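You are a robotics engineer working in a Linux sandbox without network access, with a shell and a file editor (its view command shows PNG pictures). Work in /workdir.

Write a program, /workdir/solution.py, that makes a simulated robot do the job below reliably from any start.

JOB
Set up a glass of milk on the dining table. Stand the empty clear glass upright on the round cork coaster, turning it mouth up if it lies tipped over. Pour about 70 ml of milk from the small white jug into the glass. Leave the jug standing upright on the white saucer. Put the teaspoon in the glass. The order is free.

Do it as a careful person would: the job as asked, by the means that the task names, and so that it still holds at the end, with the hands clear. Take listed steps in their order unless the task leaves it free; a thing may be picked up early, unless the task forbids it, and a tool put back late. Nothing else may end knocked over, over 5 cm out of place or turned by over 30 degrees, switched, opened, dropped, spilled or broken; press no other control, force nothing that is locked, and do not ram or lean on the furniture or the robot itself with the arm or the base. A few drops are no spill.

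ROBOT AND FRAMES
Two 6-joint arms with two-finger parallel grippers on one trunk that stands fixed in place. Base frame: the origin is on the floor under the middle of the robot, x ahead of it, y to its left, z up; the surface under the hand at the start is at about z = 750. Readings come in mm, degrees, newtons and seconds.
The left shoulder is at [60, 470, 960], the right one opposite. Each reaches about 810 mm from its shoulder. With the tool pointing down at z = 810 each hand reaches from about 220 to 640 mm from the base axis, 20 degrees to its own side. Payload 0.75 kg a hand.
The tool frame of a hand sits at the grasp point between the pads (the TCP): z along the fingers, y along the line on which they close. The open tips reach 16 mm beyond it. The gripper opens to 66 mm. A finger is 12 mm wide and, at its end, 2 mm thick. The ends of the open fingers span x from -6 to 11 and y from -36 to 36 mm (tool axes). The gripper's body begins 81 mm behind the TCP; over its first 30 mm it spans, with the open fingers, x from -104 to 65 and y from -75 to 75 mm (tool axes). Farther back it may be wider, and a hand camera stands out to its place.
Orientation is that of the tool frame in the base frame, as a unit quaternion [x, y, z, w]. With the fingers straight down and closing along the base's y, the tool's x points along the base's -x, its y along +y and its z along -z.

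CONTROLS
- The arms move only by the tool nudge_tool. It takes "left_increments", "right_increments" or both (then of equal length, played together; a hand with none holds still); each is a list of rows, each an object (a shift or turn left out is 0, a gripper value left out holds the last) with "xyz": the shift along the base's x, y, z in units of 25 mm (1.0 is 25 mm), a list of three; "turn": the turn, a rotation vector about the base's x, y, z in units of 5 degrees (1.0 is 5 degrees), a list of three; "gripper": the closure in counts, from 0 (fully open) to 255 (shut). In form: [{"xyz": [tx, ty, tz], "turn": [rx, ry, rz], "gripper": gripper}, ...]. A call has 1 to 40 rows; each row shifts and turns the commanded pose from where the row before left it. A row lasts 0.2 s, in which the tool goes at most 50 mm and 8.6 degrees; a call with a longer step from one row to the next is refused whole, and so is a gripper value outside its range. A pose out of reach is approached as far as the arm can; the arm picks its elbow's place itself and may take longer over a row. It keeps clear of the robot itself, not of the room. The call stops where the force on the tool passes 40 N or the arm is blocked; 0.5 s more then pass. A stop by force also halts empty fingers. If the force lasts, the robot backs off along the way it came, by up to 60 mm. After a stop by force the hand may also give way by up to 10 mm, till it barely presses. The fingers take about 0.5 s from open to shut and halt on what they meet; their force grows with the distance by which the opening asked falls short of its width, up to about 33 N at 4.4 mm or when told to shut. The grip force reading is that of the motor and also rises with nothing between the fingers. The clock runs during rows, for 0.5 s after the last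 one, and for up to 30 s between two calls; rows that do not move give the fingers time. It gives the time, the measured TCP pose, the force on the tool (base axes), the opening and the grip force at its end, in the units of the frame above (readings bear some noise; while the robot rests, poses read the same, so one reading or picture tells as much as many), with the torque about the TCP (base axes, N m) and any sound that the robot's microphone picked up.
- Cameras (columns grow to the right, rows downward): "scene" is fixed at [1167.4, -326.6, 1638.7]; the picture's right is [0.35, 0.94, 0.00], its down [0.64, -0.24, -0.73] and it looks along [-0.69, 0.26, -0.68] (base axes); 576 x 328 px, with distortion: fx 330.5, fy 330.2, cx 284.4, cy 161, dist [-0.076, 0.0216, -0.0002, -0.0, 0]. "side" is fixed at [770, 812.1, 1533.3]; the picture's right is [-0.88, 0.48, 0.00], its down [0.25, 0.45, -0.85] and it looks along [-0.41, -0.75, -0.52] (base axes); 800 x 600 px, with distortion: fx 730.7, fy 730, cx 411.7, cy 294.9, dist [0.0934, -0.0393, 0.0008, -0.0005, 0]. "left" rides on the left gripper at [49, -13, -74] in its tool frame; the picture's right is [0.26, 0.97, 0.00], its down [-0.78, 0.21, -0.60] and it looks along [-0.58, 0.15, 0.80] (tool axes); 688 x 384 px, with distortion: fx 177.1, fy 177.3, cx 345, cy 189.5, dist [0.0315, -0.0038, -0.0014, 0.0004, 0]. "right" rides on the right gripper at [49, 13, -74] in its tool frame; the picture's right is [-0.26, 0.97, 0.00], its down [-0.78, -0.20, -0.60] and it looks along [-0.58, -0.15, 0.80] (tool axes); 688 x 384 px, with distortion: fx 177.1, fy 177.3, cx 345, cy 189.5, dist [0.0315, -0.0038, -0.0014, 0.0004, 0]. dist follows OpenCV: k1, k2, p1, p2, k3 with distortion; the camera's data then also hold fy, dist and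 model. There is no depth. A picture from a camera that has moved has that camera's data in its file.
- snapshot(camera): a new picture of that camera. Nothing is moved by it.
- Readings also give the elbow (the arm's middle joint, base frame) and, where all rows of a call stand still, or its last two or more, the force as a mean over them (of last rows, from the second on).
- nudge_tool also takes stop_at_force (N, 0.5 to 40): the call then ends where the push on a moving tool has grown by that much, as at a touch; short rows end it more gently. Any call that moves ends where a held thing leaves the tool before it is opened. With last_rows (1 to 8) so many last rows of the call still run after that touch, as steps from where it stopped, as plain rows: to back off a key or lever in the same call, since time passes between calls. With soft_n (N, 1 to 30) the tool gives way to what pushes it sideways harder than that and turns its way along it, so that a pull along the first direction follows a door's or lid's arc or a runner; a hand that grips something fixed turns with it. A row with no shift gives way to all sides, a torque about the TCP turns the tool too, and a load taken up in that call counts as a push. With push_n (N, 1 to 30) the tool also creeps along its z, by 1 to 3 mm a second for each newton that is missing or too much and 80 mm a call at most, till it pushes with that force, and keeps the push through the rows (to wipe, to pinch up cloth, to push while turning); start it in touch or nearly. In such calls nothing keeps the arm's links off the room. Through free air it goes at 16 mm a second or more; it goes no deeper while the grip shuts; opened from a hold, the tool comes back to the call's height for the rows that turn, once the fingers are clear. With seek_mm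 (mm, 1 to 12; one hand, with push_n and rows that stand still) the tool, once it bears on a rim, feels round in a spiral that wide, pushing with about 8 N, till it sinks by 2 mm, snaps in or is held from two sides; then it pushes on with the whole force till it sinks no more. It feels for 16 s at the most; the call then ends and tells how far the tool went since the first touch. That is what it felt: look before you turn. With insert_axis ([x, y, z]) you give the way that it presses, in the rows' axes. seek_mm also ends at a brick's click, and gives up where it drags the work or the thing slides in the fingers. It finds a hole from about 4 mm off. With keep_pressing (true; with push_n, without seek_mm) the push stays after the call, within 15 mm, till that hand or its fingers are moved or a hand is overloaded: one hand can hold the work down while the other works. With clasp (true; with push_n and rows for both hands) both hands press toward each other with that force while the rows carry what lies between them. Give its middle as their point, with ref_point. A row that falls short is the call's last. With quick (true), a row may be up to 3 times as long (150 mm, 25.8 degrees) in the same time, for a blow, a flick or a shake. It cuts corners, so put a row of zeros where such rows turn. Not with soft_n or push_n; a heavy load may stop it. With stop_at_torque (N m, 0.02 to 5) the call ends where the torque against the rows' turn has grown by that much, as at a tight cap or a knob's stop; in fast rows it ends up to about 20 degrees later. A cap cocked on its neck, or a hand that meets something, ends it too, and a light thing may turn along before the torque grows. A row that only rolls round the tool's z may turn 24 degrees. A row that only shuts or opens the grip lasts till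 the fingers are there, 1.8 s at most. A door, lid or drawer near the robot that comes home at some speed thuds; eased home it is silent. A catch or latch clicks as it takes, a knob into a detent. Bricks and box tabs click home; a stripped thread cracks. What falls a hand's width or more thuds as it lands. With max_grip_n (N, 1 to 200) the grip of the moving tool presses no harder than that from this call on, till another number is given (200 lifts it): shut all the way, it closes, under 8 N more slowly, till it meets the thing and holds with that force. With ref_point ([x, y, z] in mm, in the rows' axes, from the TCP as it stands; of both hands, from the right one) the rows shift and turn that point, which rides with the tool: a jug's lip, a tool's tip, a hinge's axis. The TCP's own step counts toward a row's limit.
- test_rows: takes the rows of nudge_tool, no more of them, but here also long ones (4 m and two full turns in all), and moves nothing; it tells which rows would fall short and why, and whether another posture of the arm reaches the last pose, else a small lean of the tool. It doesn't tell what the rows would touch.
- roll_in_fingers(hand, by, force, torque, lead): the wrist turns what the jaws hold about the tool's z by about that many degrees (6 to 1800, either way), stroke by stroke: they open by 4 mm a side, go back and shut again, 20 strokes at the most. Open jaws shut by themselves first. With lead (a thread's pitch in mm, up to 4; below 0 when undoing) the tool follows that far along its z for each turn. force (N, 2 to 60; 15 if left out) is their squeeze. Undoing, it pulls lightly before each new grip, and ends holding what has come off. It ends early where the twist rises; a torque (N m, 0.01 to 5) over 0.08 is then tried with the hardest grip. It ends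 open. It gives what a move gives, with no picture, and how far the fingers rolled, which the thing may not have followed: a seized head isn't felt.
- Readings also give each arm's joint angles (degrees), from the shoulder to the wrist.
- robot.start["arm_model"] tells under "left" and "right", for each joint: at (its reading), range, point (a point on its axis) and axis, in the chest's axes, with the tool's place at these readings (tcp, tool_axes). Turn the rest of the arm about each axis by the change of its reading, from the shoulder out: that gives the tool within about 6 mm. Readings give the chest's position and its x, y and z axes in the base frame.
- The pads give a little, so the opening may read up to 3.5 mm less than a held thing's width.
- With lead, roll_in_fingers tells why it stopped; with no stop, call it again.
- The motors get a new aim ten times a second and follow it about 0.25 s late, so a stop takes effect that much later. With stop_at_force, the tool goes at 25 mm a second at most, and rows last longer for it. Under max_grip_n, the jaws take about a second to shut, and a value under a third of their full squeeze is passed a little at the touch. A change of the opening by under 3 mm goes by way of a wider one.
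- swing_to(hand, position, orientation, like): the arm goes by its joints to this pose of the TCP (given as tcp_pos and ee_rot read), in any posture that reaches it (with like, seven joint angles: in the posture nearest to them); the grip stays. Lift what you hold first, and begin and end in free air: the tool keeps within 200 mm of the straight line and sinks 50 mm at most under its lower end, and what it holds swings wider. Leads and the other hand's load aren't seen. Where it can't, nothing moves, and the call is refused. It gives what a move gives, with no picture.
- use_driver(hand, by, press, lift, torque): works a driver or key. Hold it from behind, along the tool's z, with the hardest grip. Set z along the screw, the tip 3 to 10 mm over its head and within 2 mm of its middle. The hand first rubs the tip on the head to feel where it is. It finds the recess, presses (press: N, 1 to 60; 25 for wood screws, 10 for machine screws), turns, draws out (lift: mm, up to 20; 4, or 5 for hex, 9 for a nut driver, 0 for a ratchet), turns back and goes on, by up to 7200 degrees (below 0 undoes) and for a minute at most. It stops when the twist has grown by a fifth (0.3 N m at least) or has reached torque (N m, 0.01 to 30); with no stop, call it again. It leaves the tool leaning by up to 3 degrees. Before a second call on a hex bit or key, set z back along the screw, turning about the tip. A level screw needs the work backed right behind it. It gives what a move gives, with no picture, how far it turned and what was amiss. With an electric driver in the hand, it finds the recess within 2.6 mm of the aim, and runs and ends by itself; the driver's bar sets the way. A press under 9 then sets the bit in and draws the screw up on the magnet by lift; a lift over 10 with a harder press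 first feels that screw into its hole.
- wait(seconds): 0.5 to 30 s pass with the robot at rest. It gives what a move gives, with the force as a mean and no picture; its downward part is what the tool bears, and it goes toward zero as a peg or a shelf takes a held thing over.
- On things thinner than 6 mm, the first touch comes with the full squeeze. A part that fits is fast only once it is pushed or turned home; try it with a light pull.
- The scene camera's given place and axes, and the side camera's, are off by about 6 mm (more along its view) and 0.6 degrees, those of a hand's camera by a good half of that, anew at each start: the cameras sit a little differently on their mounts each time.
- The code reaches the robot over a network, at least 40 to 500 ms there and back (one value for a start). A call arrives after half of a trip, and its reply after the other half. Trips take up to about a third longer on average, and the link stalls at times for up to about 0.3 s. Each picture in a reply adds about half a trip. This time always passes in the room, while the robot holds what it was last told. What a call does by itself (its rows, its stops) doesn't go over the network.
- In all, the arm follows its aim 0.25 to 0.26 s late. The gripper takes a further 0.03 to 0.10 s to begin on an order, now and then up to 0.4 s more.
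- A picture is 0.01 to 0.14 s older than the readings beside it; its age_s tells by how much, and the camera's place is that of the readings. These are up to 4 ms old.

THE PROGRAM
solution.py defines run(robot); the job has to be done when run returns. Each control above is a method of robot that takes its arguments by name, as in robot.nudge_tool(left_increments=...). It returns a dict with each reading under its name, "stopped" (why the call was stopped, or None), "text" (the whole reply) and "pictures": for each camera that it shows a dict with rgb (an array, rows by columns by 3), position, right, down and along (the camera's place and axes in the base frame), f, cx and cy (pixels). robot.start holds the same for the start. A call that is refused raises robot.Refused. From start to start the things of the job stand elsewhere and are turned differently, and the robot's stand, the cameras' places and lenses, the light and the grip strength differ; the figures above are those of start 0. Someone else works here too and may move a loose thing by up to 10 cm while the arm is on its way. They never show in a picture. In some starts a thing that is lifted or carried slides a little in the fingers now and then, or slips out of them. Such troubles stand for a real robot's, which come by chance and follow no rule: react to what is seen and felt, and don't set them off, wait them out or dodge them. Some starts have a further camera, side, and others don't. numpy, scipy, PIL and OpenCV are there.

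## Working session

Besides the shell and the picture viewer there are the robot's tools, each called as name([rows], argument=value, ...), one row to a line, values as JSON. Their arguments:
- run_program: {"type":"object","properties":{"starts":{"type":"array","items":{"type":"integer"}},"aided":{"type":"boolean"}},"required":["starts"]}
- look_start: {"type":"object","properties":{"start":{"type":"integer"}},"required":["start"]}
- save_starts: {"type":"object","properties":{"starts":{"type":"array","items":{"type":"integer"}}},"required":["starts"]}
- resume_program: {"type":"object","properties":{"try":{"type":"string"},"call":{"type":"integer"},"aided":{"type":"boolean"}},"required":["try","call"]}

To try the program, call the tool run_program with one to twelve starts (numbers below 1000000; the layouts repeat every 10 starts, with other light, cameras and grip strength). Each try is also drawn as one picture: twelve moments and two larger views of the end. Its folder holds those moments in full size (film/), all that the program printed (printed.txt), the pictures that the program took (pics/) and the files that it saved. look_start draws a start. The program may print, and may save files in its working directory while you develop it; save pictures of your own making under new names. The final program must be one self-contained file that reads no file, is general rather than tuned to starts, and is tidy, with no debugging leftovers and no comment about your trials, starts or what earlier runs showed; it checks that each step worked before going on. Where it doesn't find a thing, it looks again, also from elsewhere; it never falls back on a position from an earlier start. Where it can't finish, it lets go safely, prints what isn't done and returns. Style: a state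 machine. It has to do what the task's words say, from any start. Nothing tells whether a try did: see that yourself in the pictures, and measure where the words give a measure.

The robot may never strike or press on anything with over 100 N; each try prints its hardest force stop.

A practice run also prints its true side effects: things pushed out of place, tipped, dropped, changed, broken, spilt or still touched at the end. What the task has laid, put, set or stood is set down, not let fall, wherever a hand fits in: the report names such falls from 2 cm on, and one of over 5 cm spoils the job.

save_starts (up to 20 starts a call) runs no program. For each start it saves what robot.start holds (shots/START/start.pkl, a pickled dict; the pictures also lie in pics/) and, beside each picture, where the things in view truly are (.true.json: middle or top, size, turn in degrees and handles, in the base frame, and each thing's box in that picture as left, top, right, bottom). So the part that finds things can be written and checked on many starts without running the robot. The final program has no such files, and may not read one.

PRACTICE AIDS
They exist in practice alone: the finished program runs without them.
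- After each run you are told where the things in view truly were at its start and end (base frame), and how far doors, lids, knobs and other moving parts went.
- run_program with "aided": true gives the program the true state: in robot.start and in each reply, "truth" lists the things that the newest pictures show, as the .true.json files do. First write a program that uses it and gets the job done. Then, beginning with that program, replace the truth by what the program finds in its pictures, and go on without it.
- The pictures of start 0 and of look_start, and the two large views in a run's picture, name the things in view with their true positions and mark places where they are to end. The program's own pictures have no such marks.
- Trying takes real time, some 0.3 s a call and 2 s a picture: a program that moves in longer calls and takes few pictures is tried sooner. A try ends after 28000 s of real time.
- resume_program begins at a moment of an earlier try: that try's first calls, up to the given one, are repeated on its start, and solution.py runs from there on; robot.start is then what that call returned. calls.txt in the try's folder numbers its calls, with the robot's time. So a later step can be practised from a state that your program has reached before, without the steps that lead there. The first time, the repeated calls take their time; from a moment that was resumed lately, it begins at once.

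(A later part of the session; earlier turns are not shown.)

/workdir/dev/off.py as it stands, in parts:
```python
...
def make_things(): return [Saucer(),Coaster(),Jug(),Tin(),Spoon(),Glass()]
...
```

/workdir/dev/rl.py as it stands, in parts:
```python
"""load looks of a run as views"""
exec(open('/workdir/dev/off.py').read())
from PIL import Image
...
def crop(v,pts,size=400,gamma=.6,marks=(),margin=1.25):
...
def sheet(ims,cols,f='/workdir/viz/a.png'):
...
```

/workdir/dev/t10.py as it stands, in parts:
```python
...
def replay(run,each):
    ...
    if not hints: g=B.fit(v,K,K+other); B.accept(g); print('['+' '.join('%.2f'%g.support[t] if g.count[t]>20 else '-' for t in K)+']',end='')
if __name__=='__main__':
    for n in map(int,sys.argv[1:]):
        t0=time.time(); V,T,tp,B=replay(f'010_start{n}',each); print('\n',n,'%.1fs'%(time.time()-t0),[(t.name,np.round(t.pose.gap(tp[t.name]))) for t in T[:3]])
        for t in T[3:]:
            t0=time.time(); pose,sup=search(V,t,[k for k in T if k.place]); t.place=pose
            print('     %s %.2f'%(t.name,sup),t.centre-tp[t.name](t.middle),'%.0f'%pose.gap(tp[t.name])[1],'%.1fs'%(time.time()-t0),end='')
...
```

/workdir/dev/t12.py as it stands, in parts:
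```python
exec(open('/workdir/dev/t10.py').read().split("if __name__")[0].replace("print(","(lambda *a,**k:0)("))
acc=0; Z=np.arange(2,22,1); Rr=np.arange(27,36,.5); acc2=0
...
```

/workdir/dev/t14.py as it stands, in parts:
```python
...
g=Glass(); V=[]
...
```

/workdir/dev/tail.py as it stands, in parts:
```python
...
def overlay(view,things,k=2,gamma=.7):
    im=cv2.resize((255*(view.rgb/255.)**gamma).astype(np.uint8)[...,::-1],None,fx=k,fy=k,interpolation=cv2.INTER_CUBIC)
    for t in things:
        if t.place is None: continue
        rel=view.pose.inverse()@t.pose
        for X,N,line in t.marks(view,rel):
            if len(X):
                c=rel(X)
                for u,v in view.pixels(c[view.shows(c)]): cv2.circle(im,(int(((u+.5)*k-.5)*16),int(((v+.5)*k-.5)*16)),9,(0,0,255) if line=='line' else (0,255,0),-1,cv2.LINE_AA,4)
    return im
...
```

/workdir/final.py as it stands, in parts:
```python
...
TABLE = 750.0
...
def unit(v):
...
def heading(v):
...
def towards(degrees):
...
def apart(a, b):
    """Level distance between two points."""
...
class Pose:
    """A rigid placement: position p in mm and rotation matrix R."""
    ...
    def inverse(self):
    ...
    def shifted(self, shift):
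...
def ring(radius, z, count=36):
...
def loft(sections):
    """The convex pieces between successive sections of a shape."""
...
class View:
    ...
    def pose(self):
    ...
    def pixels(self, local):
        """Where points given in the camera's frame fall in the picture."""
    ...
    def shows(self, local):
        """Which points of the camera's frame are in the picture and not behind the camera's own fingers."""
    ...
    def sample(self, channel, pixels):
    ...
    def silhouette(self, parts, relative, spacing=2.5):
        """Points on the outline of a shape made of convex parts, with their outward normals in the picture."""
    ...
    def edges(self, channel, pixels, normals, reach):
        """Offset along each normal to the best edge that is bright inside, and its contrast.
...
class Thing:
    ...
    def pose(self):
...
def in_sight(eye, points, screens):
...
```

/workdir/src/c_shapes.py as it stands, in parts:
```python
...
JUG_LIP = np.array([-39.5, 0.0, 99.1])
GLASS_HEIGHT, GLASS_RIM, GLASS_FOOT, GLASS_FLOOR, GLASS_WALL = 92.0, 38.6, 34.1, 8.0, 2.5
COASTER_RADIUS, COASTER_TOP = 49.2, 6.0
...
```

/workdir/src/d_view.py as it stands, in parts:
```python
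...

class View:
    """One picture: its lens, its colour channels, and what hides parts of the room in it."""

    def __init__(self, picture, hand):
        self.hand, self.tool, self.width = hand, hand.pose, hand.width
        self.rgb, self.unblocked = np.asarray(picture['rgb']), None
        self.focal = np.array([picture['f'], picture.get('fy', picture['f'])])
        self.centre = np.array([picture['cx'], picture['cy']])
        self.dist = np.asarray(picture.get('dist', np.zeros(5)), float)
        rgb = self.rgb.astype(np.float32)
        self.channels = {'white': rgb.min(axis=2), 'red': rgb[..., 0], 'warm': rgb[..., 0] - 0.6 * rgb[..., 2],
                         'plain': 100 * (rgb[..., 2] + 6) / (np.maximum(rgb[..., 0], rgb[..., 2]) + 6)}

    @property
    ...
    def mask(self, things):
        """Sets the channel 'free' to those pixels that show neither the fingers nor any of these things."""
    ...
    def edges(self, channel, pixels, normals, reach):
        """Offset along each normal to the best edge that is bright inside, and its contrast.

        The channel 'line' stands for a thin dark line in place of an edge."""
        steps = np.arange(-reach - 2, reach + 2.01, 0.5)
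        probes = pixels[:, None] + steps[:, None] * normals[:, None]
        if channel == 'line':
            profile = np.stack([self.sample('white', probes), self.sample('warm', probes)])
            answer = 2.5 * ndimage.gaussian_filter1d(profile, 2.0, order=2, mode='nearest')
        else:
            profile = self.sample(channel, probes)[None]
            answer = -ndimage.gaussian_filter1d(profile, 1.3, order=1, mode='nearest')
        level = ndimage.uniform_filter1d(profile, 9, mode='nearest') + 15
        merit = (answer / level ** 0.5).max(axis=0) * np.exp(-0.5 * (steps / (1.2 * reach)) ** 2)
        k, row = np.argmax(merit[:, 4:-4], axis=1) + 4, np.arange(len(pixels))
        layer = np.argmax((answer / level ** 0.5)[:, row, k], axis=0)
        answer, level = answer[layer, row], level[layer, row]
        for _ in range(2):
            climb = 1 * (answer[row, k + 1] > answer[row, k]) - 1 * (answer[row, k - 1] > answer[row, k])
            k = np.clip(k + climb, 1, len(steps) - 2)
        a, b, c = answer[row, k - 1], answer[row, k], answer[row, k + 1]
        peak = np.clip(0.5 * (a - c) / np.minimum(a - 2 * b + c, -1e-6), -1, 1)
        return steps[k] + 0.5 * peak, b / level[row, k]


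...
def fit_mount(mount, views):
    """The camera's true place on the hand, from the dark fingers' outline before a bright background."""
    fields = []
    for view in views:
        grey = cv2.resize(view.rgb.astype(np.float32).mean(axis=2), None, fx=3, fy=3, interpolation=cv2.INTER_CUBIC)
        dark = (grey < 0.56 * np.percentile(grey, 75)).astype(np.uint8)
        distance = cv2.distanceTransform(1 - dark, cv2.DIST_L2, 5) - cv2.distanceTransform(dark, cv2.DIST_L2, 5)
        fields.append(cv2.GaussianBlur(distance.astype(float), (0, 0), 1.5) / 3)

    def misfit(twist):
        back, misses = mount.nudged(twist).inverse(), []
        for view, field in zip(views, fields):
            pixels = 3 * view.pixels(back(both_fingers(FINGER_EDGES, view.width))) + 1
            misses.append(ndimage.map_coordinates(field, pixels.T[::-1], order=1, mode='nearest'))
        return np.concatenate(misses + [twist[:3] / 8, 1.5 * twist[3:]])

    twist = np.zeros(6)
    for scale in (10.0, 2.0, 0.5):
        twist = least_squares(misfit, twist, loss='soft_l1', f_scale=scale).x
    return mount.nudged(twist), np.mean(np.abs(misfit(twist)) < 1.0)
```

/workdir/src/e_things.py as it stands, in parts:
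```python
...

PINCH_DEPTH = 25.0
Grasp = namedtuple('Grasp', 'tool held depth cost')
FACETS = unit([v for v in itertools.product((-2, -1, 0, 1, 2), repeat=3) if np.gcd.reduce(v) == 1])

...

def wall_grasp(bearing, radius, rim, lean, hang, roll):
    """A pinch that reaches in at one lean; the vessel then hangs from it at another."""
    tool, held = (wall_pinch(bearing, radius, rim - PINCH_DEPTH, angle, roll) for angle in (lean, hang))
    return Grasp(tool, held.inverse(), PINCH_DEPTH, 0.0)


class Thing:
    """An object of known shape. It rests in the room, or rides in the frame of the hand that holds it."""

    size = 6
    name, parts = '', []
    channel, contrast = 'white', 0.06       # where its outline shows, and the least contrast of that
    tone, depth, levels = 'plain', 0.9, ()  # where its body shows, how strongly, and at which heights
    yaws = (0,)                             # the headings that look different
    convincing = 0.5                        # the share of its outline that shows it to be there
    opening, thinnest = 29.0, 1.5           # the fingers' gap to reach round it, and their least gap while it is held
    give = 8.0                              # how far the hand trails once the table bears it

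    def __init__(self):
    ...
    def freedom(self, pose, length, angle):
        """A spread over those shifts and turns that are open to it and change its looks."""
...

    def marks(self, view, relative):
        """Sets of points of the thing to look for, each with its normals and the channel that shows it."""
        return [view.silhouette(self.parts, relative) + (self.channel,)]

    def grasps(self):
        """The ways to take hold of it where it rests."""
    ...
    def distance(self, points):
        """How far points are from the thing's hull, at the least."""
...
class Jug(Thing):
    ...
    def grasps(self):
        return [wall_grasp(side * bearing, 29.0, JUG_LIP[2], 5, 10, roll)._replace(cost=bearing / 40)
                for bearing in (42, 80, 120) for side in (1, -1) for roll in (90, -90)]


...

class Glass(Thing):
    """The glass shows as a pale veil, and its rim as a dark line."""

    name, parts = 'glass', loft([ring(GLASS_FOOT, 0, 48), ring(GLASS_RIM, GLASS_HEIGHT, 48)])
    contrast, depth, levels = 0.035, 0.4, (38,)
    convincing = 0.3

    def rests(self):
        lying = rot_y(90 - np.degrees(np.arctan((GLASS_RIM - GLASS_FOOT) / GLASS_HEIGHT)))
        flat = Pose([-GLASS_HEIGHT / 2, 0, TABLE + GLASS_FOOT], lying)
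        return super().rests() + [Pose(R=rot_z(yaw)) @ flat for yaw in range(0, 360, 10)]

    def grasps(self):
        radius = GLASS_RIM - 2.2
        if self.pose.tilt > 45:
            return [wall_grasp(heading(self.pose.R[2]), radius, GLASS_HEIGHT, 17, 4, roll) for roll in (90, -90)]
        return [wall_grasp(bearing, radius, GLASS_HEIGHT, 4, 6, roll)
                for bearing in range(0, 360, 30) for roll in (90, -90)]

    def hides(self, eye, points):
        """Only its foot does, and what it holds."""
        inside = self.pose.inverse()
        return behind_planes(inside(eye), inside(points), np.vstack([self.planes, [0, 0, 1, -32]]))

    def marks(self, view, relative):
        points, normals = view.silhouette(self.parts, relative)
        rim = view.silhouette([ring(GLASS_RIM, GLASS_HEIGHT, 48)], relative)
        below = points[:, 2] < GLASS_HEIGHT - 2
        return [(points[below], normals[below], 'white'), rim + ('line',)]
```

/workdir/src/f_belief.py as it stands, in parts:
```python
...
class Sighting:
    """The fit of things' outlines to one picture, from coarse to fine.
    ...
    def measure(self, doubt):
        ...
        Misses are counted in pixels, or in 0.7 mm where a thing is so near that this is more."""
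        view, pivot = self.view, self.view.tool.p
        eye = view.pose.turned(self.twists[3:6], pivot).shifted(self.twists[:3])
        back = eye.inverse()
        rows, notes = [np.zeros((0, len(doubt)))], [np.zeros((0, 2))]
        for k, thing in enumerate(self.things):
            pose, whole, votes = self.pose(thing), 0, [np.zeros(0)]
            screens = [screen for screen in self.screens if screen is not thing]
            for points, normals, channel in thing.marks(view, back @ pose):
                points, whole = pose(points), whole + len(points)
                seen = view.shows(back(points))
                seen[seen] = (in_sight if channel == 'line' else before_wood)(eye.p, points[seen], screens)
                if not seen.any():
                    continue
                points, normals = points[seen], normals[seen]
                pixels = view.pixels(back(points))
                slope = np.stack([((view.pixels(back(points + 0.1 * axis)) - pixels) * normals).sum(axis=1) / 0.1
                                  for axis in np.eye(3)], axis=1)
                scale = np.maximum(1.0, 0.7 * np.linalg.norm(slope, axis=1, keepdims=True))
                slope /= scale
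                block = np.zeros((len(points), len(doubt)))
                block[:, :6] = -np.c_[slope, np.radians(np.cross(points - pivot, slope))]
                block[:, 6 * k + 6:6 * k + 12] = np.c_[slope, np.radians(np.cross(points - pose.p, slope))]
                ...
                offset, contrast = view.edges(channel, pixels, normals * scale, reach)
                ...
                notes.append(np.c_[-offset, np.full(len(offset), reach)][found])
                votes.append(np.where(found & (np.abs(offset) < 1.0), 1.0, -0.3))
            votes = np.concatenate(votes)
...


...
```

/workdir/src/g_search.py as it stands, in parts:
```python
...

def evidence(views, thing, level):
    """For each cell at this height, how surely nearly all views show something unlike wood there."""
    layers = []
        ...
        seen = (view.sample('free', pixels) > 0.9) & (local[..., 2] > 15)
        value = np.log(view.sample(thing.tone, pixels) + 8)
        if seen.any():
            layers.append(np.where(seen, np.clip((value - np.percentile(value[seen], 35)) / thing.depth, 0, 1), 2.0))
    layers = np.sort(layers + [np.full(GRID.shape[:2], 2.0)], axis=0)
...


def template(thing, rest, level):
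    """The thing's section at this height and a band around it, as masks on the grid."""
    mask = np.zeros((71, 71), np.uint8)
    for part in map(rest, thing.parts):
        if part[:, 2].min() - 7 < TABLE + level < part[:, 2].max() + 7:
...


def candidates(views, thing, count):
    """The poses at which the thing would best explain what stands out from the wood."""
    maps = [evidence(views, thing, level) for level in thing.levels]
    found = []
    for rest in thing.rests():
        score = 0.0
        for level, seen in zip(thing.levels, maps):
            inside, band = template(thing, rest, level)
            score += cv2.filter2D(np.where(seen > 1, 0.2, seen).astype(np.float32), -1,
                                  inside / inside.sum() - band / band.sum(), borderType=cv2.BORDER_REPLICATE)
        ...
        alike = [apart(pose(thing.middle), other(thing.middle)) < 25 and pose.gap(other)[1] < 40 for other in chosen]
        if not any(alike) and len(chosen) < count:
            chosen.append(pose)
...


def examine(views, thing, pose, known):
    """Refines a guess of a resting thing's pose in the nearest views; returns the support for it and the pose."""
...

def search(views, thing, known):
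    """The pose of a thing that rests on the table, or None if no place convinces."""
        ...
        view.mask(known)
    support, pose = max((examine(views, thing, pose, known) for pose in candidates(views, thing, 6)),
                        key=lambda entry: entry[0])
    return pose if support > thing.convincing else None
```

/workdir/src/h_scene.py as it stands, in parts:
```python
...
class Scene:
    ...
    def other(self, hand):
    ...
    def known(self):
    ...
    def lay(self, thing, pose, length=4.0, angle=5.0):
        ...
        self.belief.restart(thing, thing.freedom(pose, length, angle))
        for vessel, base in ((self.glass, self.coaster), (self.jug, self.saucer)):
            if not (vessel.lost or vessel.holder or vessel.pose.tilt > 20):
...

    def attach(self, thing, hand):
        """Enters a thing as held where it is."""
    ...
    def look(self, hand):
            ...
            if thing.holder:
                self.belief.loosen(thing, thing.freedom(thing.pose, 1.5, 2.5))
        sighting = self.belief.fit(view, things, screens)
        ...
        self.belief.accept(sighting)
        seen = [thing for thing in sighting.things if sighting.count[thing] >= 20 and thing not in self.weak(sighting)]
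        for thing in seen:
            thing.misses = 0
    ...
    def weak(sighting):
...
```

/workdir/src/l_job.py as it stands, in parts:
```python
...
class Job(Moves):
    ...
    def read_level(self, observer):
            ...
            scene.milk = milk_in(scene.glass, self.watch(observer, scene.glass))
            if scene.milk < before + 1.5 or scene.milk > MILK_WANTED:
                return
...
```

View /workdir/viz/a.png

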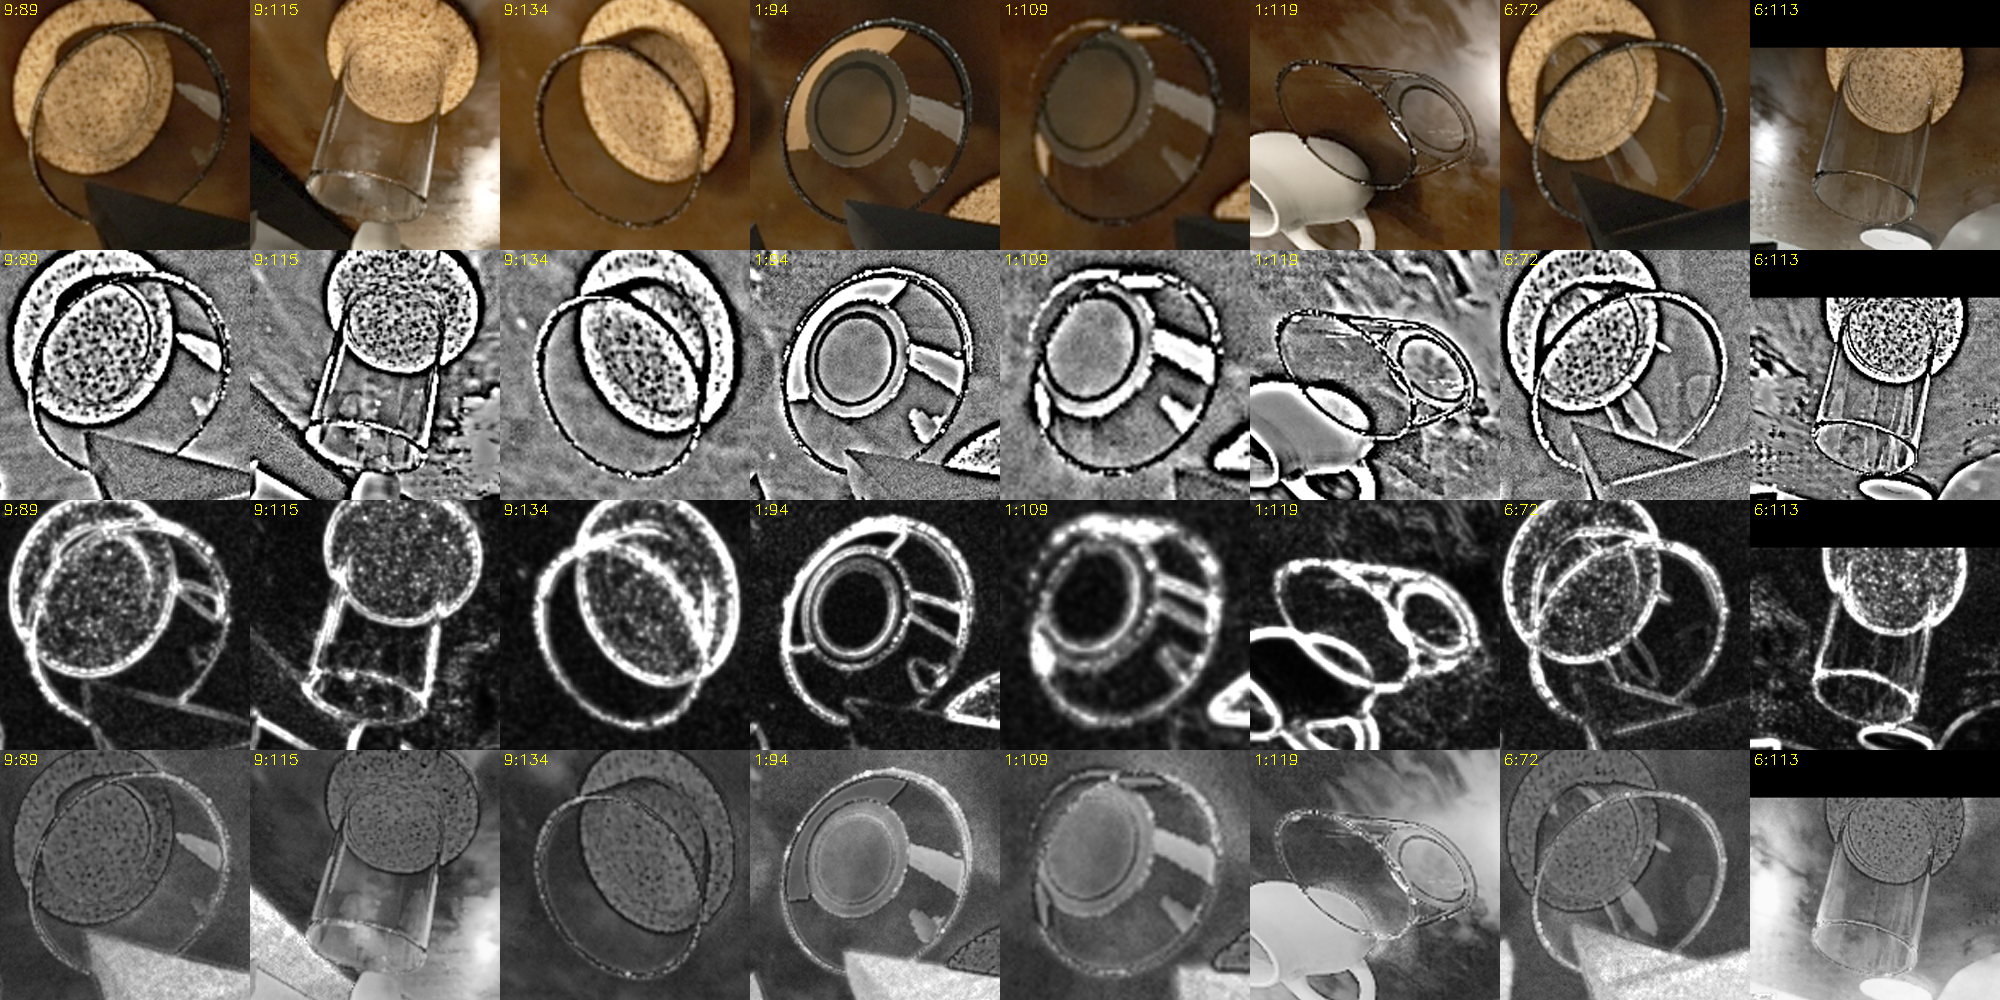

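```bash
cd /workdir; cat > dev/t16.py <<'EOF'
exec(open('/workdir/dev/t14.py').read().split('def resp')[0])
for v in V:
    lum=np.log(v.rgb.astype(np.float32).mean(axis=2)+12); v.channels['rough']=cv2.GaussianBlur(np.abs(lum-cv2.GaussianBlur(lum,(0,0),1.6)),(0,0),.8)
def resp(v,P,r,z,part=0):
    rel=v.pose.inverse()@P; X,N=v.silhouette([ring(r,z,64)],rel,1.); ok=v.shows(rel(X))
    if part: ok&=part*((P(X)-P([0,0,z]))@unit(P([0,0,z])-v.pose.p))>0
    if ok.sum()<12: return None
    w=np.log(v.sample('rough',v.pixels(rel(X[ok]))[:,None])+.01)[:,0]
    return w
use=[]
for v in V:
    d=np.linalg.norm(v.pose.p-v.P([0,0,92])); a=resp(v,v.P,38,91)
    if d>340 or a is None or len(a)<0.5*2*np.pi*38*177/d*.8 or (v.run=='009_start6' and v.n>116): continue
    best=max((np.mean(resp(v,v.P.shifted([dx,dy,0]),37.8,91)),dx,dy) for dx in np.arange(-4,4.1,.5) for dy in np.arange(-4,4.1,.5))
    v.P=v.P.shifted([best[1],best[2],0]); use.append(v); print(v.run,v.n,'%.0f'%d,np.round(best,2),end='; ')
for name,Z,Rr,part in (('rim',np.arange(88,95,1),np.arange(35,40.1,.5),0),('floor far',np.arange(0,22,1.5),np.arange(24,37,1.),1),('floor near',np.arange(0,22,1.5),np.arange(24,37,1.),-1)):
        print('\n',name,'\n   ',Rr)
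        for z in Z:
            print('%4.1f'%z,np.round([100*(np.mean([a.mean() for a in (resp(v,v.P,r,z,part) for v in use) if a is not None])+3.4) for r in Rr]).astype(int))
EOF
python dev/t16.py
```

```text
011_start9 89 147 [-1.62  0.5   1.5 ]; 011_start9 108 318 [-1.79  0.    4.  ]; 011_start9 115 216 [-1.74  4.    4.  ]; 011_start9 116 215 [-1.75  4.    4.  ]; 011_start9 134 232 [-1.48  0.5  -1.  ]; 011_start1 94 144 [-1.31 -0.5  -0.5 ]; 011_start1 109 264 [-1.62 -0.5  -0.5 ]; 011_start1 121 326 [-1.  -1.5  3. ]; 011_start1 133 220 [-1.29 -0.5   0.5 ]; 011_start1 139 313 [-1.67 -1.5  -1.  ]; 011_start1 145 249 [-1.21  1.5   1.5 ]; 009_start6 70 93 [-1.67 -2.   -0.5 ]; 009_start6 72 128 [-1.6 -1.5 -1.5]; 009_start6 75 205 [-1.65 -1.5  -1.  ]; 009_start6 78 211 [-1.54  0.5   0.5 ]; 009_start6 106 252 [-1.5 -2.   0. ]; 009_start6 109 145 [-1.49  0.    2.  ]; 009_start6 113 213 [-1.49  0.    0.  ]; 009_start6 116 109 [-1.65  0.5   2.  ]; 
 rim 
    [35.  35.5 36.  36.5 37.  37.5 38.  38.5 39.  39.5 40. ]
88.0 [ 92 103 114 124 132 138 144 146 145 142 137]
89.0 [ 94 107 122 135 146 155 160 161 161 156 147]
90.0 [ 98 114 131 147 162 172 177 177 172 164 153]
91.0 [103 118 138 154 169 183 188 185 177 165 152]
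92.0 [107 123 139 155 170 179 182 177 166 156 143]
93.0 [108 121 136 149 159 165 164 159 150 141 131]
94.0 [108 119 129 138 144 146 145 140 134 126 117]

 floor far 
    [24. 25. 26. 27. 28. 29. 30. 31. 32. 33. 34. 35. 36.]
 0.0 [120 126 132 133 128 119 112 106 103 110 121 127 129]
 1.5 [125 132 135 133 123 115 109 104 104 113 124 129 131]
 3.0 [130 134 135 129 119 112 106 102 106 118 127 132 134]
 4.5 [133 136 135 125 115 110 105 102 110 124 132 135 134]
 6.0 [134 135 131 121 113 109 104 105 117 128 134 135 133]
 7.5 [132 132 127 118 114 109 105 110 122 131 135 137 135]
 9.0 [131 130 125 118 114 108 106 114 125 134 139 141 138]
10.5 [131 130 124 118 110 107 109 119 133 143 146 143 138]
12.0 [132 129 122 114 109 109 116 130 143 148 147 142 133]
13.5 [130 126 120 115 113 118 128 139 146 148 145 136 126]
15.0 [128 125 123 122 123 127 134 141 148 146 136 125 112]
16.5 [132 133 130 127 129 131 136 144 144 133 122 107  92]
18.0 [140 138 133 129 127 132 136 136 127 117 104  90  82]
19.5 [143 140 133 129 126 128 125 120 113 101  88  81  77]
21.0 [144 137 129 122 118 114 112 109  99  89  82  78  75]

 floor near 
    [24. 25. 26. 27. 28. 29. 30. 31. 32. 33. 34. 35. 36.]
 0.0 [123 126 129 128 125 123 120 124 131 133 131 126 114]
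 1.5 [122 126 130 129 125 122 121 125 133 136 132 127 116]
 3.0 [120 124 130 130 126 123 120 126 134 138 135 129 118]
 4.5 [120 123 128 130 128 125 121 127 135 140 137 131 120]
 6.0 [120 123 126 127 127 126 122 128 136 141 140 133 122]
 7.5 [120 123 126 125 125 124 122 130 138 141 142 136 124]
 9.0 [120 123 125 124 123 124 121 130 140 143 143 137 126]
10.5 [118 122 124 123 122 122 121 129 140 146 145 138 128]
12.0 [116 120 122 122 122 121 120 129 139 146 148 140 129]
13.5 [115 119 121 120 122 121 120 130 138 145 149 142 131]
15.0 [117 119 120 119 119 120 120 130 139 144 148 143 131]
16.5 [117 121 121 118 118 118 120 130 140 144 148 143 132]
18.0 [117 121 122 120 117 116 120 129 139 144 148 145 132]
19.5 [117 119 121 120 118 117 119 129 138 144 148 145 134]
21.0 [116 119 120 119 118 117 122 130 136 143 148 145 135]
```

```bash
cd /workdir; cat > dev/ed.py <<'EOF'
def sub(f,a,b,n=1):
    f='/workdir/src/'+f if '/' not in f else f
    s=open(f).read(); assert s.count(a)>=1,(f,a); open(f,'w').write(s.replace(a,b) if n==0 else s.replace(a,b,n))
def between(f,a,b,new):
    f='/workdir/src/'+f if '/' not in f else f
    s=open(f).read(); i=s.index(a); j=s.index(b,i) if b else len(s); open(f,'w').write(s[:i]+new+s[j:])
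EOF
python - <<'EOF'
exec(open('/workdir/dev/ed.py').read())
sub('c_shapes.py','92.0, 38.6, 34.1, 8.0, 2.5','92.0, 38.6, 34.1, 12.0, 1.8')
sub('d_view.py','''        self.channels = {'white': rgb.min(axis=2), 'red': rgb[..., 0], 'warm': rgb[..., 0] - 0.6 * rgb[..., 2],
                         'plain': 100 * (rgb[..., 2] + 6) / (np.maximum(rgb[..., 0], rgb[..., 2]) + 6)}
''','''        light = np.log(rgb.mean(axis=2) + 12)
        self.channels = {'white': rgb.min(axis=2), 'red': rgb[..., 0], 'warm': rgb[..., 0] - 0.6 * rgb[..., 2],
                         'plain': 100 * (rgb[..., 2] + 6) / (np.maximum(rgb[..., 0], rgb[..., 2]) + 6),
                         'rough': 600 * blurred(np.abs(light - blurred(light, 1.6)), 0.9)}
''')
sub('d_view.py','''class View:''','''def blurred(image, sigma):
    return cv2.GaussianBlur(image, (0, 0), sigma)


class View:''')
sub('d_view.py','cv2.GaussianBlur(distance.astype(float), (0, 0), 1.5)','blurred(distance.astype(float), 1.5)')
between('d_view.py','''        The channel 'line' stands''','''        for _ in range(2):
            climb''','''        The channel 'rough' shows thin lines, and in it a ridge is sought in place of an edge."""
        steps = np.arange(-reach - 4, reach + 4.01, 0.5)
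        profile = self.sample(channel, pixels[:, None] + steps[:, None] * normals[:, None])
        if channel == 'rough':
            answer = -3.0 * ndimage.gaussian_filter1d(profile, 2.8, order=2, mode='nearest')
        else:
            answer = -ndimage.gaussian_filter1d(profile, 1.3, order=1, mode='nearest')
        level = ndimage.uniform_filter1d(profile, 9, mode='nearest') + 15
        merit = answer / level ** 0.5 * np.exp(-0.5 * (steps / (1.2 * reach)) ** 2)
        k, row = np.argmax(merit[:, 8:-8], axis=1) + 8, np.arange(len(pixels))
''')
sub('f_belief.py',"channel == 'line'","channel == 'rough'")
between('e_things.py','class Glass(Thing):','    name, parts','''class Glass(Thing):
    """The glass shows by thin lines at its rim, its floor and its sides. Lying, it also mirrors a pale veil."""

''')
sub('e_things.py','''    convincing = 0.3

    def rests''','''    convincing = 0.3
    rim, floor = ring(GLASS_RIM - 0.7, GLASS_HEIGHT - 1, 48), ring(GLASS_FOOT - 1.1, GLASS_FLOOR + 0.5, 48)
    filled = False

    def rests''')
sub('e_things.py','''    def marks(self, view, relative):
        points, normals = view.silhouette(self.parts, relative)
        rim = view.silhouette([ring(GLASS_RIM, GLASS_HEIGHT, 48)], relative)
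        below = points[:, 2] < GLASS_HEIGHT - 2
        return [(points[below], normals[below], 'white'), rim + ('line',)]''','''    def cues(self, rest):
        if rest.tilt > 45:
            return super().cues(rest)
        return [('rough', 1.2, GLASS_HEIGHT - 1, loft(list(self.rim) + [self.rim[0]]))]

    def marks(self, view, relative):
        lying = (view.pose @ relative).tilt > 45
        points, normals = view.silhouette(self.parts if lying else [np.vstack([self.rim, self.floor])], relative)
        sides = (points[:, 2] < GLASS_HEIGHT - 4) & (lying | (points[:, 2] > GLASS_FLOOR + 4))
        rings = [self.rim] if self.filled else [self.rim, self.floor]
        return [(points[sides], normals[sides], 'white' if lying else 'rough'),
                *(view.silhouette([line], relative) + ('rough',) for line in rings)]''')
sub('e_things.py','''    def marks(self, view, relative):
        """Sets''','''    def cues(self, rest):
        """What to search for: a channel, how strongly it answers, a height and the parts that show there."""
        return [(self.tone, self.depth, level, self.parts) for level in self.levels]

    def marks(self, view, relative):
        """Sets''')
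f='g_search.py'
sub(f,'def evidence(views, thing, level):','def evidence(views, tone, depth, level):')
sub(f,'thing.tone','tone'); sub(f,'thing.depth','depth')
sub(f,'''def template(thing, rest, level):
    """The thing's section''','''def template(parts, rest, level):
    """A shape's section''')
sub(f,'map(rest, thing.parts)','map(rest, parts)')
sub(f,'''    maps = [evidence(views, thing, level) for level in thing.levels]
    found = []''','''    maps, found = lru_cache(None)(partial(evidence, views)), []''')
sub(f,'''        for level, seen in zip(thing.levels, maps):
            inside, band = template(thing, rest, level)
''','''        for tone, depth, level, parts in thing.cues(rest):
            seen, (inside, band) = maps(tone, depth, level), template(parts, rest, level)
''')
sub(f,'''        if not any(alike) and len(chosen) < count:''','''        if not any(alike) and sum(abs(pose.tilt - other.tilt) < 45 for other in chosen) < count:''')
sub(f,'''def search(''','''def seated(thing, pose, known):
    """A vessel's pose at the height of what it stands on."""
    if pose.tilt > 20 or not isinstance(thing, (Glass, Jug)):
        return pose
    tops = [base.top for base in known if isinstance(base, (Coaster, Saucer)) and apart(base.pose.p, pose.p) < 45]
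    return Pose([*pose.p[:2], TABLE + max(tops, default=0.0)], pose.R)


def search(''')
sub(f,'''    support, pose = max((examine(views, thing, pose, known) for pose in candidates(views, thing, 6)),
                        key=lambda entry: entry[0])''','''    guesses = [seated(thing, pose, known) for pose in candidates(views, thing, 6)]
    support, pose = max((examine(views, thing, pose, known) for pose in guesses), key=lambda entry: entry[0])''')
between('h_scene.py','        for vessel, base in (','    def attach','''        for vessel in (self.glass, self.jug):
            if not (vessel.lost or vessel.holder):
                vessel.place = seated(vessel, vessel.place, self.known())

''')
sub('/workdir/dev/tail.py',"line=='line'","line=='rough'"); sub('/workdir/dev/off.py',"line=='line'","line=='rough'")
EOF
cat > dev/t17.py <<'EOF'
exec(open('/workdir/dev/t14.py').read().split('def resp')[0])
def things(v):
    T=make_things()
    for t in T: t.place=getattr(v,'poses',{}).get(t.name); t.lost=t.place is None
    return [t for t in T[:5] if t.place]
rng=np.random.default_rng(0)
def fit(v,P,sp): return Sighting(v,{g:P},np.diag(np.r_[np.zeros(6),sp]**2),things(v))
for c in (.035,.06,.09):
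  g.contrast=c; A=[];B=[]
  for v in V:
    if v.run=='009_start6' and v.n>118: continue
    f=fit(v,v.P,[3,3,0,0,0,0])
    if f.count[g]<20: continue
    A.append(f.support[g])
    for a in range(0,360,90):
        f=fit(v,v.P.shifted(rng.uniform(25,90)*towards(a)),[3,3,0,0,0,0])
        if f.count[g]>=20: B.append(f.support[g])
  print(c,'true',np.sort(A),'\n   false pct',np.percentile(B,[50,75,90,97,100]))
g.contrast=.06
for run,ns in (('011_start9',(118,130)),('011_start9',(130,141)),('011_start1',(105,128)),('011_start1',(105,116)),('011_start1',(128,152))):
    W=[v for v in V if v.run==run and ns[0]<=v.n<ns[1]]; K=things(W[-1])
    for v in W: v.mask(K)
    r=[examine(W,g,seated(g,p,K),K) for p in candidates(W,g,6)]
    print(run,[('%.2f'%s,int(apart(p.p,W[-1].P.p)),int(p.tilt)) for s,p in r])
EOF
python dev/t17.py
```

```text
0.035 true [0.12 0.18 0.19 0.21 0.23 0.24 0.27 0.29 0.31 0.32 0.32 0.34 0.35 0.36 0.37 0.37 0.37 0.38 0.38 0.38 0.38 0.39 0.4  0.42 0.43 0.43 0.45 0.48 0.53 0.53 0.55 0.55 0.56 0.57 0.57 0.58 0.61 0.64 0.68 0.93] 
   false pct [-0.1  -0.05  0.02  0.16  0.55]
0.06 true [0.01 0.14 0.14 0.16 0.16 0.17 0.19 0.19 0.19 0.22 0.23 0.26 0.26 0.27 0.27 0.28 0.3  0.31 0.32 0.33 0.33 0.33 0.34 0.34 0.35 0.35 0.35 0.41 0.43 0.44 0.45 0.49 0.5  0.51 0.51 0.52 0.55 0.58 0.65 0.88] 
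   false pct [-0.19 -0.15 -0.07  0.08  0.23]
0.09 true [-0.07 -0.03 -0.03 -0.03 -0.02 -0.01 -0.    0.02  0.03  0.03  0.04  0.05  0.07  0.08  0.09  0.09  0.1   0.11  0.11  0.15  0.17  0.17  0.18  0.19  0.2   0.2   0.2   0.21  0.24  0.27  0.28  0.28  0.3   0.33  0.35  0.37
  0.39  0.53  0.53  0.6 ] 
   false pct [-0.26 -0.23 -0.19 -0.09  0.02]
011_start9 [('0.37', 2, 0), ('0.01', 203, 87), ('0.01', 202, 87), ('0.00', 370, 87), ('0.01', 259, 87), ('0.01', 176, 87), ('0.00', 429, 87), ('0.01', 381, 0), ('0.01', 590, 0)]
011_start9 [('0.01', 127, 87), ('0.01', 133, 87), ('0.01', 231, 87), ('0.01', 203, 87), ('0.00', 489, 87), ('0.00', 595, 87), ('0.21', 1, 0), ('0.01', 694, 0), ('0.01', 481, 0)]
011_start1 [('0.29', 0, 0), ('0.00', 376, 87), ('0.01', 413, 87), ('0.01', 319, 87), ('0.00', 349, 87), ('0.01', 473, 87), ('0.01', 27, 87), ('0.01', 552, 0), ('0.01', 444, 0)]
011_start1 [('0.26', 0, 0), ('0.01', 199, 87), ('0.01', 213, 87), ('0.01', 117, 87), ('0.01', 133, 87), ('0.01', 237, 87), ('0.01', 219, 87), ('0.01', 444, 0), ('0.01', 586, 0)]
011_start1 [('0.27', 1, 0), ('0.01', 537, 87), ('0.01', 449, 87), ('0.01', 499, 87), ('0.01', 437, 87), ('0.01', 426, 87), ('0.01', 507, 87), ('0.01', 592, 0), ('0.01', 372, 0)]
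```

```bash
cd /workdir; cat > dev/t18.py <<'EOF'
exec(open('/workdir/dev/t17.py').read().split('for c in')[0])
g.contrast=.04
st={k:[] for k in range(3)}; ims=[]
for v in V:
    if v.run=='009_start6' and v.n>118: continue
    f=fit(v,v.P,[3,3,0,0,0,0])
    if f.count[g]<20: continue
    P=f.pose(g); rel=v.pose.inverse()@P; mk=[]; row=[]
    for k,(X,N,ch) in enumerate(g.marks(v,rel)):
        ok=v.shows(rel(X))&in_sight(v.pose.p,P(X),things(v)); X,N=X[ok],N[ok]
        if not len(X): row.append('   -   '); continue
        sc=np.maximum(1,.7*177/rel(X)[:,2:]); off,con=v.edges(ch,v.pixels(rel(X)),N*sc,3); st[k].append(np.c_[off,con])
        hit=(abs(off)<1)&(con>.04); mk+=[(P(X[hit]),(0,255,0)),(P(X[~hit&(con>.04)]),(255,0,0)),(P(X[con<=.04]),(0,0,255))]
    if f.count[g]>90: ims.append(crop(v,P(g.corners),330,marks=[m for m in mk if len(m[0])]))
for k,n in enumerate(('sides','rim','floor')):
    a=np.vstack(st[k]); print(n,len(a),'off pct',np.percentile(a[:,0],[10,25,50,75,90]),'con',np.percentile(a[:,1],[10,25,50,75,90]),'hit',np.mean((abs(a[:,0])<1)&(a[:,1]>.04)))
sheet(ims[:18],6)
EOF
python dev/t18.py
```

```text
sides 943 off pct [-1.5  -0.46  0.26  1.07  2.  ] con [0.05 0.06 0.09 0.11 0.12] hit 0.5514316012725344
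rim 2311 off pct [-0.8  -0.1   0.48  1.31  2.24] con [0.07 0.09 0.11 0.13 0.15] hit 0.5897879705755085
floor 1670 off pct [-2.87 -1.28  0.03  1.25  2.88] con [0.03 0.05 0.07 0.1  0.12] hit 0.3562874251497006
```

View /workdir/viz/a.png

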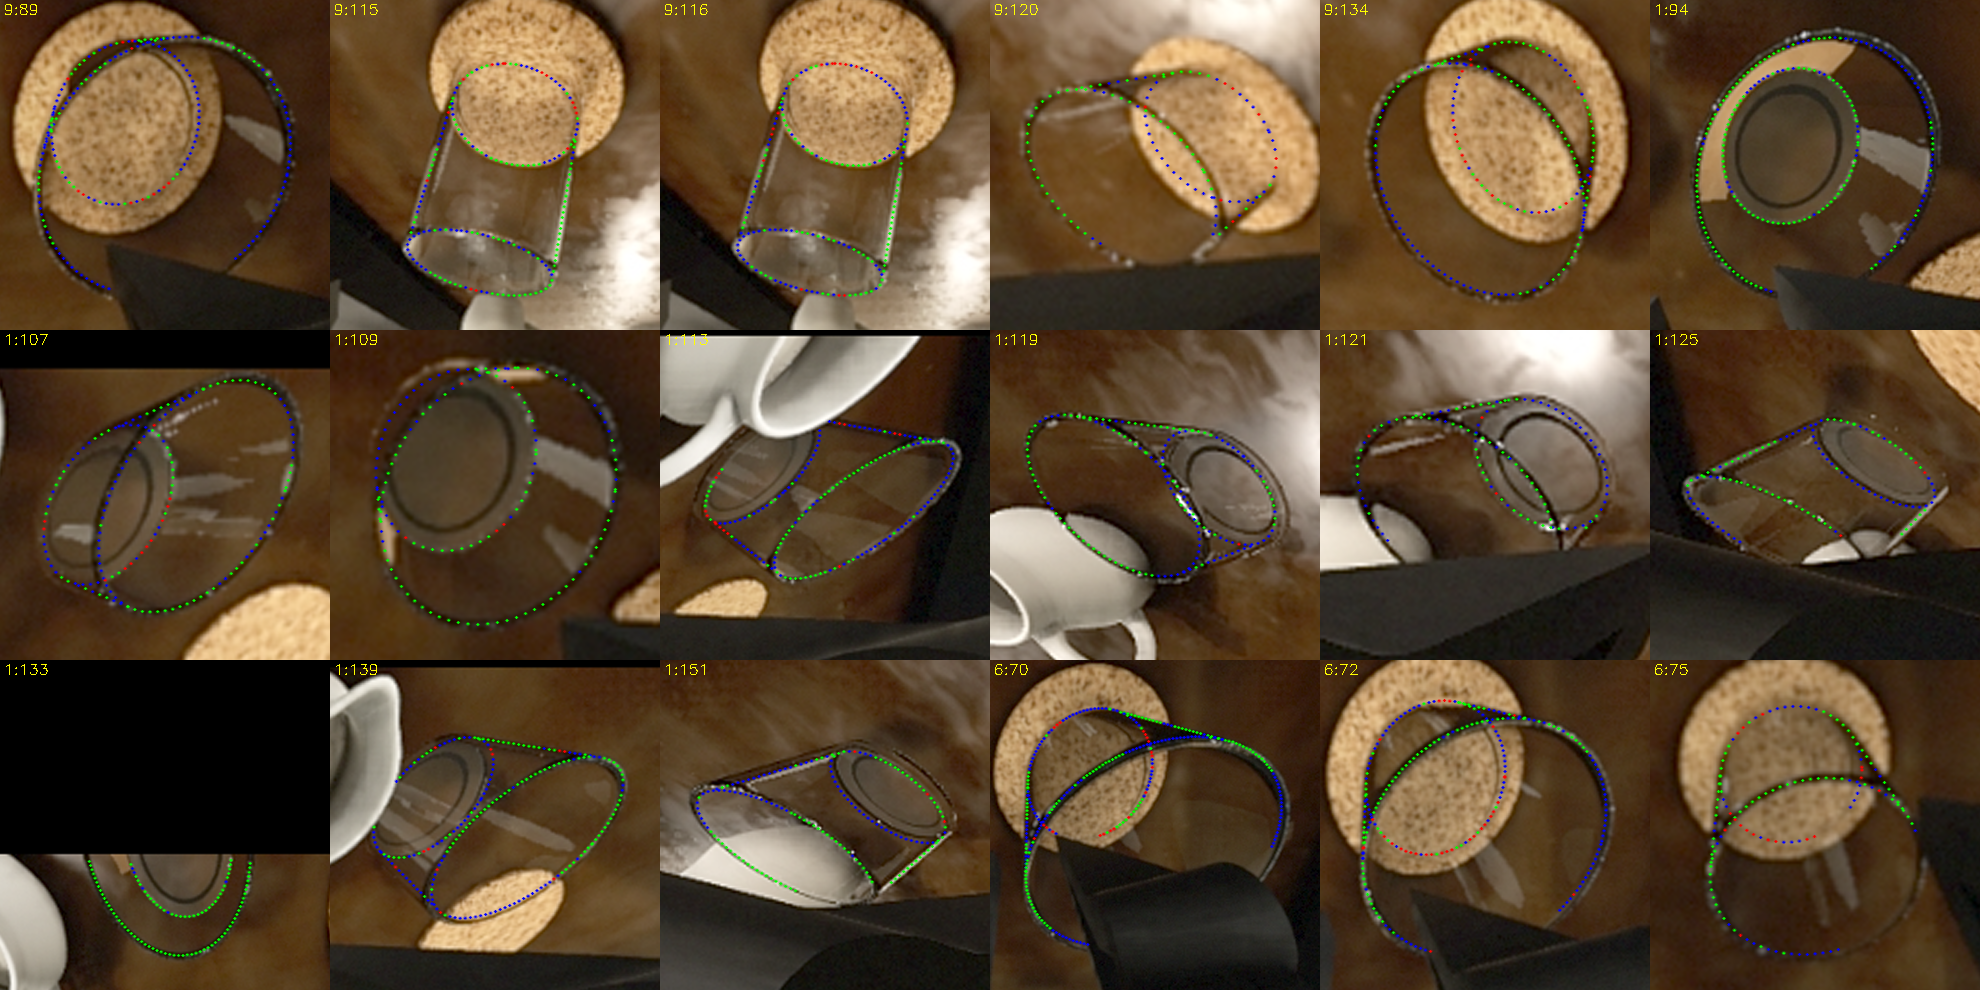

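```bash
cd /workdir; cat > dev/t19.py <<'EOF'
exec(open('/workdir/dev/t17.py').read().split('for c in')[0])
g.contrast=.05
W=[v for v in V if not(v.run=='009_start6' and v.n>118) and fit(v,v.P,[3,3,0,0,0,0]).count[g]>80]
print(len(W),[t['size'] for v in V for t in getattr(v,'truth',[]) if t['name']=='tumbler'][:1])
def score(W): return np.mean([fit(v,v.P,[3,3,1.5,0.5,0.5,0]).support[g] for v in W])
g.floor=ring(33,12.5,48)
for z in (90,91,92):
    out=[]
    for r in (37.9,38.3,38.7,39.1,39.5): g.rim=ring(r,z,48); out.append(score(W))
    print('rim',z,np.array(out))
g.rim=ring(38.7,91,48); W=[v for v in W if v.run=='011_start1']
for z in (8,10,12,14,16):
    out=[]
    for r in (31.5,32.2,33,33.8,34.5): g.floor=ring(r,z,48); out.append(score(W))
    print('floor',z,np.array(out))
EOF
python dev/t19.py
```

```text
25 [[80.0, 78.0, 92.0]]
rim 90 [0.42 0.44 0.45 0.45 0.44]
rim 91 [0.43 0.44 0.46 0.45 0.44]
rim 92 [0.44 0.46 0.46 0.45 0.43]
floor 8 [0.43 0.46 0.5  0.53 0.53]
floor 10 [0.46 0.47 0.5  0.5  0.48]
floor 12 [0.45 0.48 0.49 0.47 0.48]
floor 14 [0.43 0.45 0.48 0.46 0.47]
floor 16 [0.41 0.44 0.46 0.45 0.45]
```

```bash
cd /workdir; python - <<'EOF'
exec(open('/workdir/dev/ed.py').read())
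f='e_things.py'
sub(f,"ring(GLASS_RIM - 0.7, GLASS_HEIGHT - 1, 48), ring(GLASS_FOOT - 1.1, GLASS_FLOOR + 0.5, 48)","ring(GLASS_RIM, GLASS_HEIGHT - 0.7, 48), ring(GLASS_FOOT - 0.9, GLASS_FLOOR, 48)")
between(f,"        rings = [self.rim] if",None,'''        marks = [Mark(points[sides], normals[sides], 'white' if lying else 'rough', lying),
                 Mark(*view.silhouette([self.rim], relative), 'rough', False)]
        return marks if self.filled else marks + [Mark(*view.silhouette([self.floor], relative), 'rough', True)]
''')
sub(f,'''        """Sets of points of the thing to look for, each with its normals and the channel that shows it."""
        return [view.silhouette(self.parts, relative) + (self.channel,)]''','''        """The sets of its points to look for in a view."""
        return [Mark(*view.silhouette(self.parts, relative), self.channel, True)]''')
sub(f,"FACETS =","Mark = namedtuple('Mark', 'points normals channel needs_wood')\nFACETS =")
sub(f,"contrast, depth, levels = 0.035, 0.4, (38,)\n    convincing = 0.3","contrast, depth, levels = 0.045, 0.4, (38,)\n    convincing = 0.25")
sub(f,'''def wall_grasp(bearing, radius, rim, lean, hang, roll):''','''def wall_grasp(bearing, radius, rim, depth, lean, hang, roll):''')
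sub(f,"rim - PINCH_DEPTH","rim - depth"); sub(f,"held.inverse(), PINCH_DEPTH,","held.inverse(), depth,")
sub(f,"PINCH_DEPTH = 25.0\n","")
sub(f,"JUG_LIP[2], 5, 10","JUG_LIP[2], 27, 5, 10"); sub(f,"GLASS_HEIGHT, 17, 4","GLASS_HEIGHT, 30, 17, 4"); sub(f,"GLASS_HEIGHT, 4, 6","GLASS_HEIGHT, 27, 4, 6")
sub(f,"radius = GLASS_RIM - 2.2","radius = GLASS_RIM - 2.0")
f='f_belief.py'
sub(f,"for points, normals, channel in","for points, normals, channel, needs_wood in")
sub(f,"(in_sight if channel == 'rough' else before_wood)","(before_wood if needs_wood else in_sight)")
sub(f,"found & (np.abs(offset) < 1.0)","found & (np.abs(offset) < (1.4 if channel == 'rough' else 1.0))")
sub('h_scene.py',"thing.freedom(thing.pose, 1.5, 2.5)","thing.freedom(thing.pose, 0.8, 1.5)")
sub('h_scene.py',"        seen = [thing for thing in sighting.things if sighting.count[thing] >= 20 and thing not in self.weak(sighting)]\n","        seen = [t for t in sighting.things if sighting.count[t] >= 20 and sighting.support[t] > 0.6 * t.convincing]\n")
sub('l_job.py',"            if scene.milk < before","            scene.glass.filled |= scene.milk > 0\n            if scene.milk < before")
for f in('tail','off'): sub('/workdir/dev/%s.py'%f,"X,N,line in","X,N,line,_ in")
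sub('/workdir/dev/t17.py',"(.035,.06,.09)","(.045,)"); sub('/workdir/dev/t17.py',"g.contrast=.06","g.contrast=.045")
EOF
python dev/t17.py; cat > dev/t20.py <<'EOF'
exec(open('/workdir/dev/t10.py').read().split("if __name__")[0].replace("print(","(lambda *a,**k:0)(").replace("pose,sup=","pose="))
for n in range(40,50):
    V,T,tp,B=replay(f'010_start{n}',each); g=T[5]
    for t in T[3:5]: t.place=search(V,t,[k for k in T if k.place])
    K=[k for k in T if k.place]
    for v in V: v.mask(K)
    r=sorted([examine(V,g,seated(g,p,K),K) for p in candidates(V,g,6)],key=lambda e:-e[0])[:4]
    print(n,[('%.2f'%s,int(apart(p(g.middle),tp['glass'](g.middle))),int(p.tilt),int(heading(p.R[:,2]))) for s,p in r])
EOF
python dev/t20.py
```

```text
0.045 true [0.27 0.36 0.38 0.44 0.51 0.52 0.52 0.52 0.53 0.54 0.54 0.55 0.56 0.57 0.57 0.58 0.59 0.59 0.59 0.6  0.6  0.6  0.61 0.61 0.63 0.66 0.71 0.71 0.72 0.74 0.76 0.83 0.83 0.84 0.84 0.87 0.88 0.93 1.  ] 
   false pct [-0.11 -0.04  0.05  0.25  0.61]
011_start9 [('0.66', 2, 0), ('0.01', 197, 87), ('0.01', 202, 87), ('0.00', 370, 87), ('0.01', 258, 87), ('0.01', 178, 87), ('0.00', 429, 87), ('0.01', 383, 0), ('0.01', 591, 0)]
011_start9 [('0.01', 128, 87), ('0.01', 132, 87), ('0.01', 227, 87), ('0.01', 203, 87), ('0.00', 489, 87), ('0.00', 595, 87), ('0.67', 0, 0), ('0.01', 693, 0), ('0.01', 478, 0)]
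011_start1 [('0.52', 0, 0), ('0.00', 376, 87), ('0.00', 409, 87), ('0.01', 317, 87), ('0.00', 349, 87), ('0.01', 472, 87), ('0.02', 36, 87), ('0.05', 553, 0), ('0.01', 500, 0)]
011_start1 [('0.51', 1, 0), ('0.01', 200, 87), ('0.01', 212, 87), ('0.01', 117, 87), ('0.01', 134, 87), ('0.00', 243, 87), ('0.00', 218, 87), ('0.01', 500, 0), ('0.01', 443, 0)]
011_start1 [('0.50', 0, 0), ('0.01', 527, 87), ('0.01', 449, 87), ('0.01', 499, 87), ('0.01', 439, 87), ('0.01', 427, 87), ('0.01', 512, 87), ('0.01', 591, 0), ('0.04', 372, 0)]
40 [('0.62', 2, 87, -177), ('0.31', 6, 87, 3), ('0.10', 23, 87, -88), ('0.03', 23, 87, 90)]
41 [('0.64', 4, 87, 179), ('0.31', 8, 87, 0), ('0.15', 23, 0, 0), ('0.04', 20, 87, -94)]
42 [('0.47', 2, 87, -179), ('0.22', 103, 0, 0), ('0.19', 6, 87, -1), ('0.04', 10, 87, 109)]
43 [('0.54', 3, 87, 176), ('0.29', 8, 87, -3), ('0.06', 9, 87, -157), ('0.03', 16, 87, -107)]
44 [('0.73', 0, 87, 178), ('0.31', 4, 87, -2), ('0.14', 8, 87, -163), ('0.04', 6, 87, 134)]
45 [('0.63', 0, 87, -173), ('0.22', 5, 87, 7), ('0.14', 219, 0, 0), ('0.14', 8, 87, -158)]
46 [('0.58', 6, 87, 179), ('0.55', 6, 87, 177), ('0.24', 1, 87, 1), ('0.10', 252, 0, 0)]
47 [('0.53', 3, 87, 177), ('0.28', 7, 87, 0), ('0.24', 248, 0, 0), ('0.05', 9, 87, -153)]
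48 [('0.67', 1, 87, -179), ('0.30', 7, 87, 0), ('0.13', 11, 87, 81), ('0.07', 326, 0, 0)]
49 [('0.52', 4, 87, 177), ('0.29', 8, 87, -1), ('0.14', 253, 0, 0), ('0.04', 14, 87, 61)]
```

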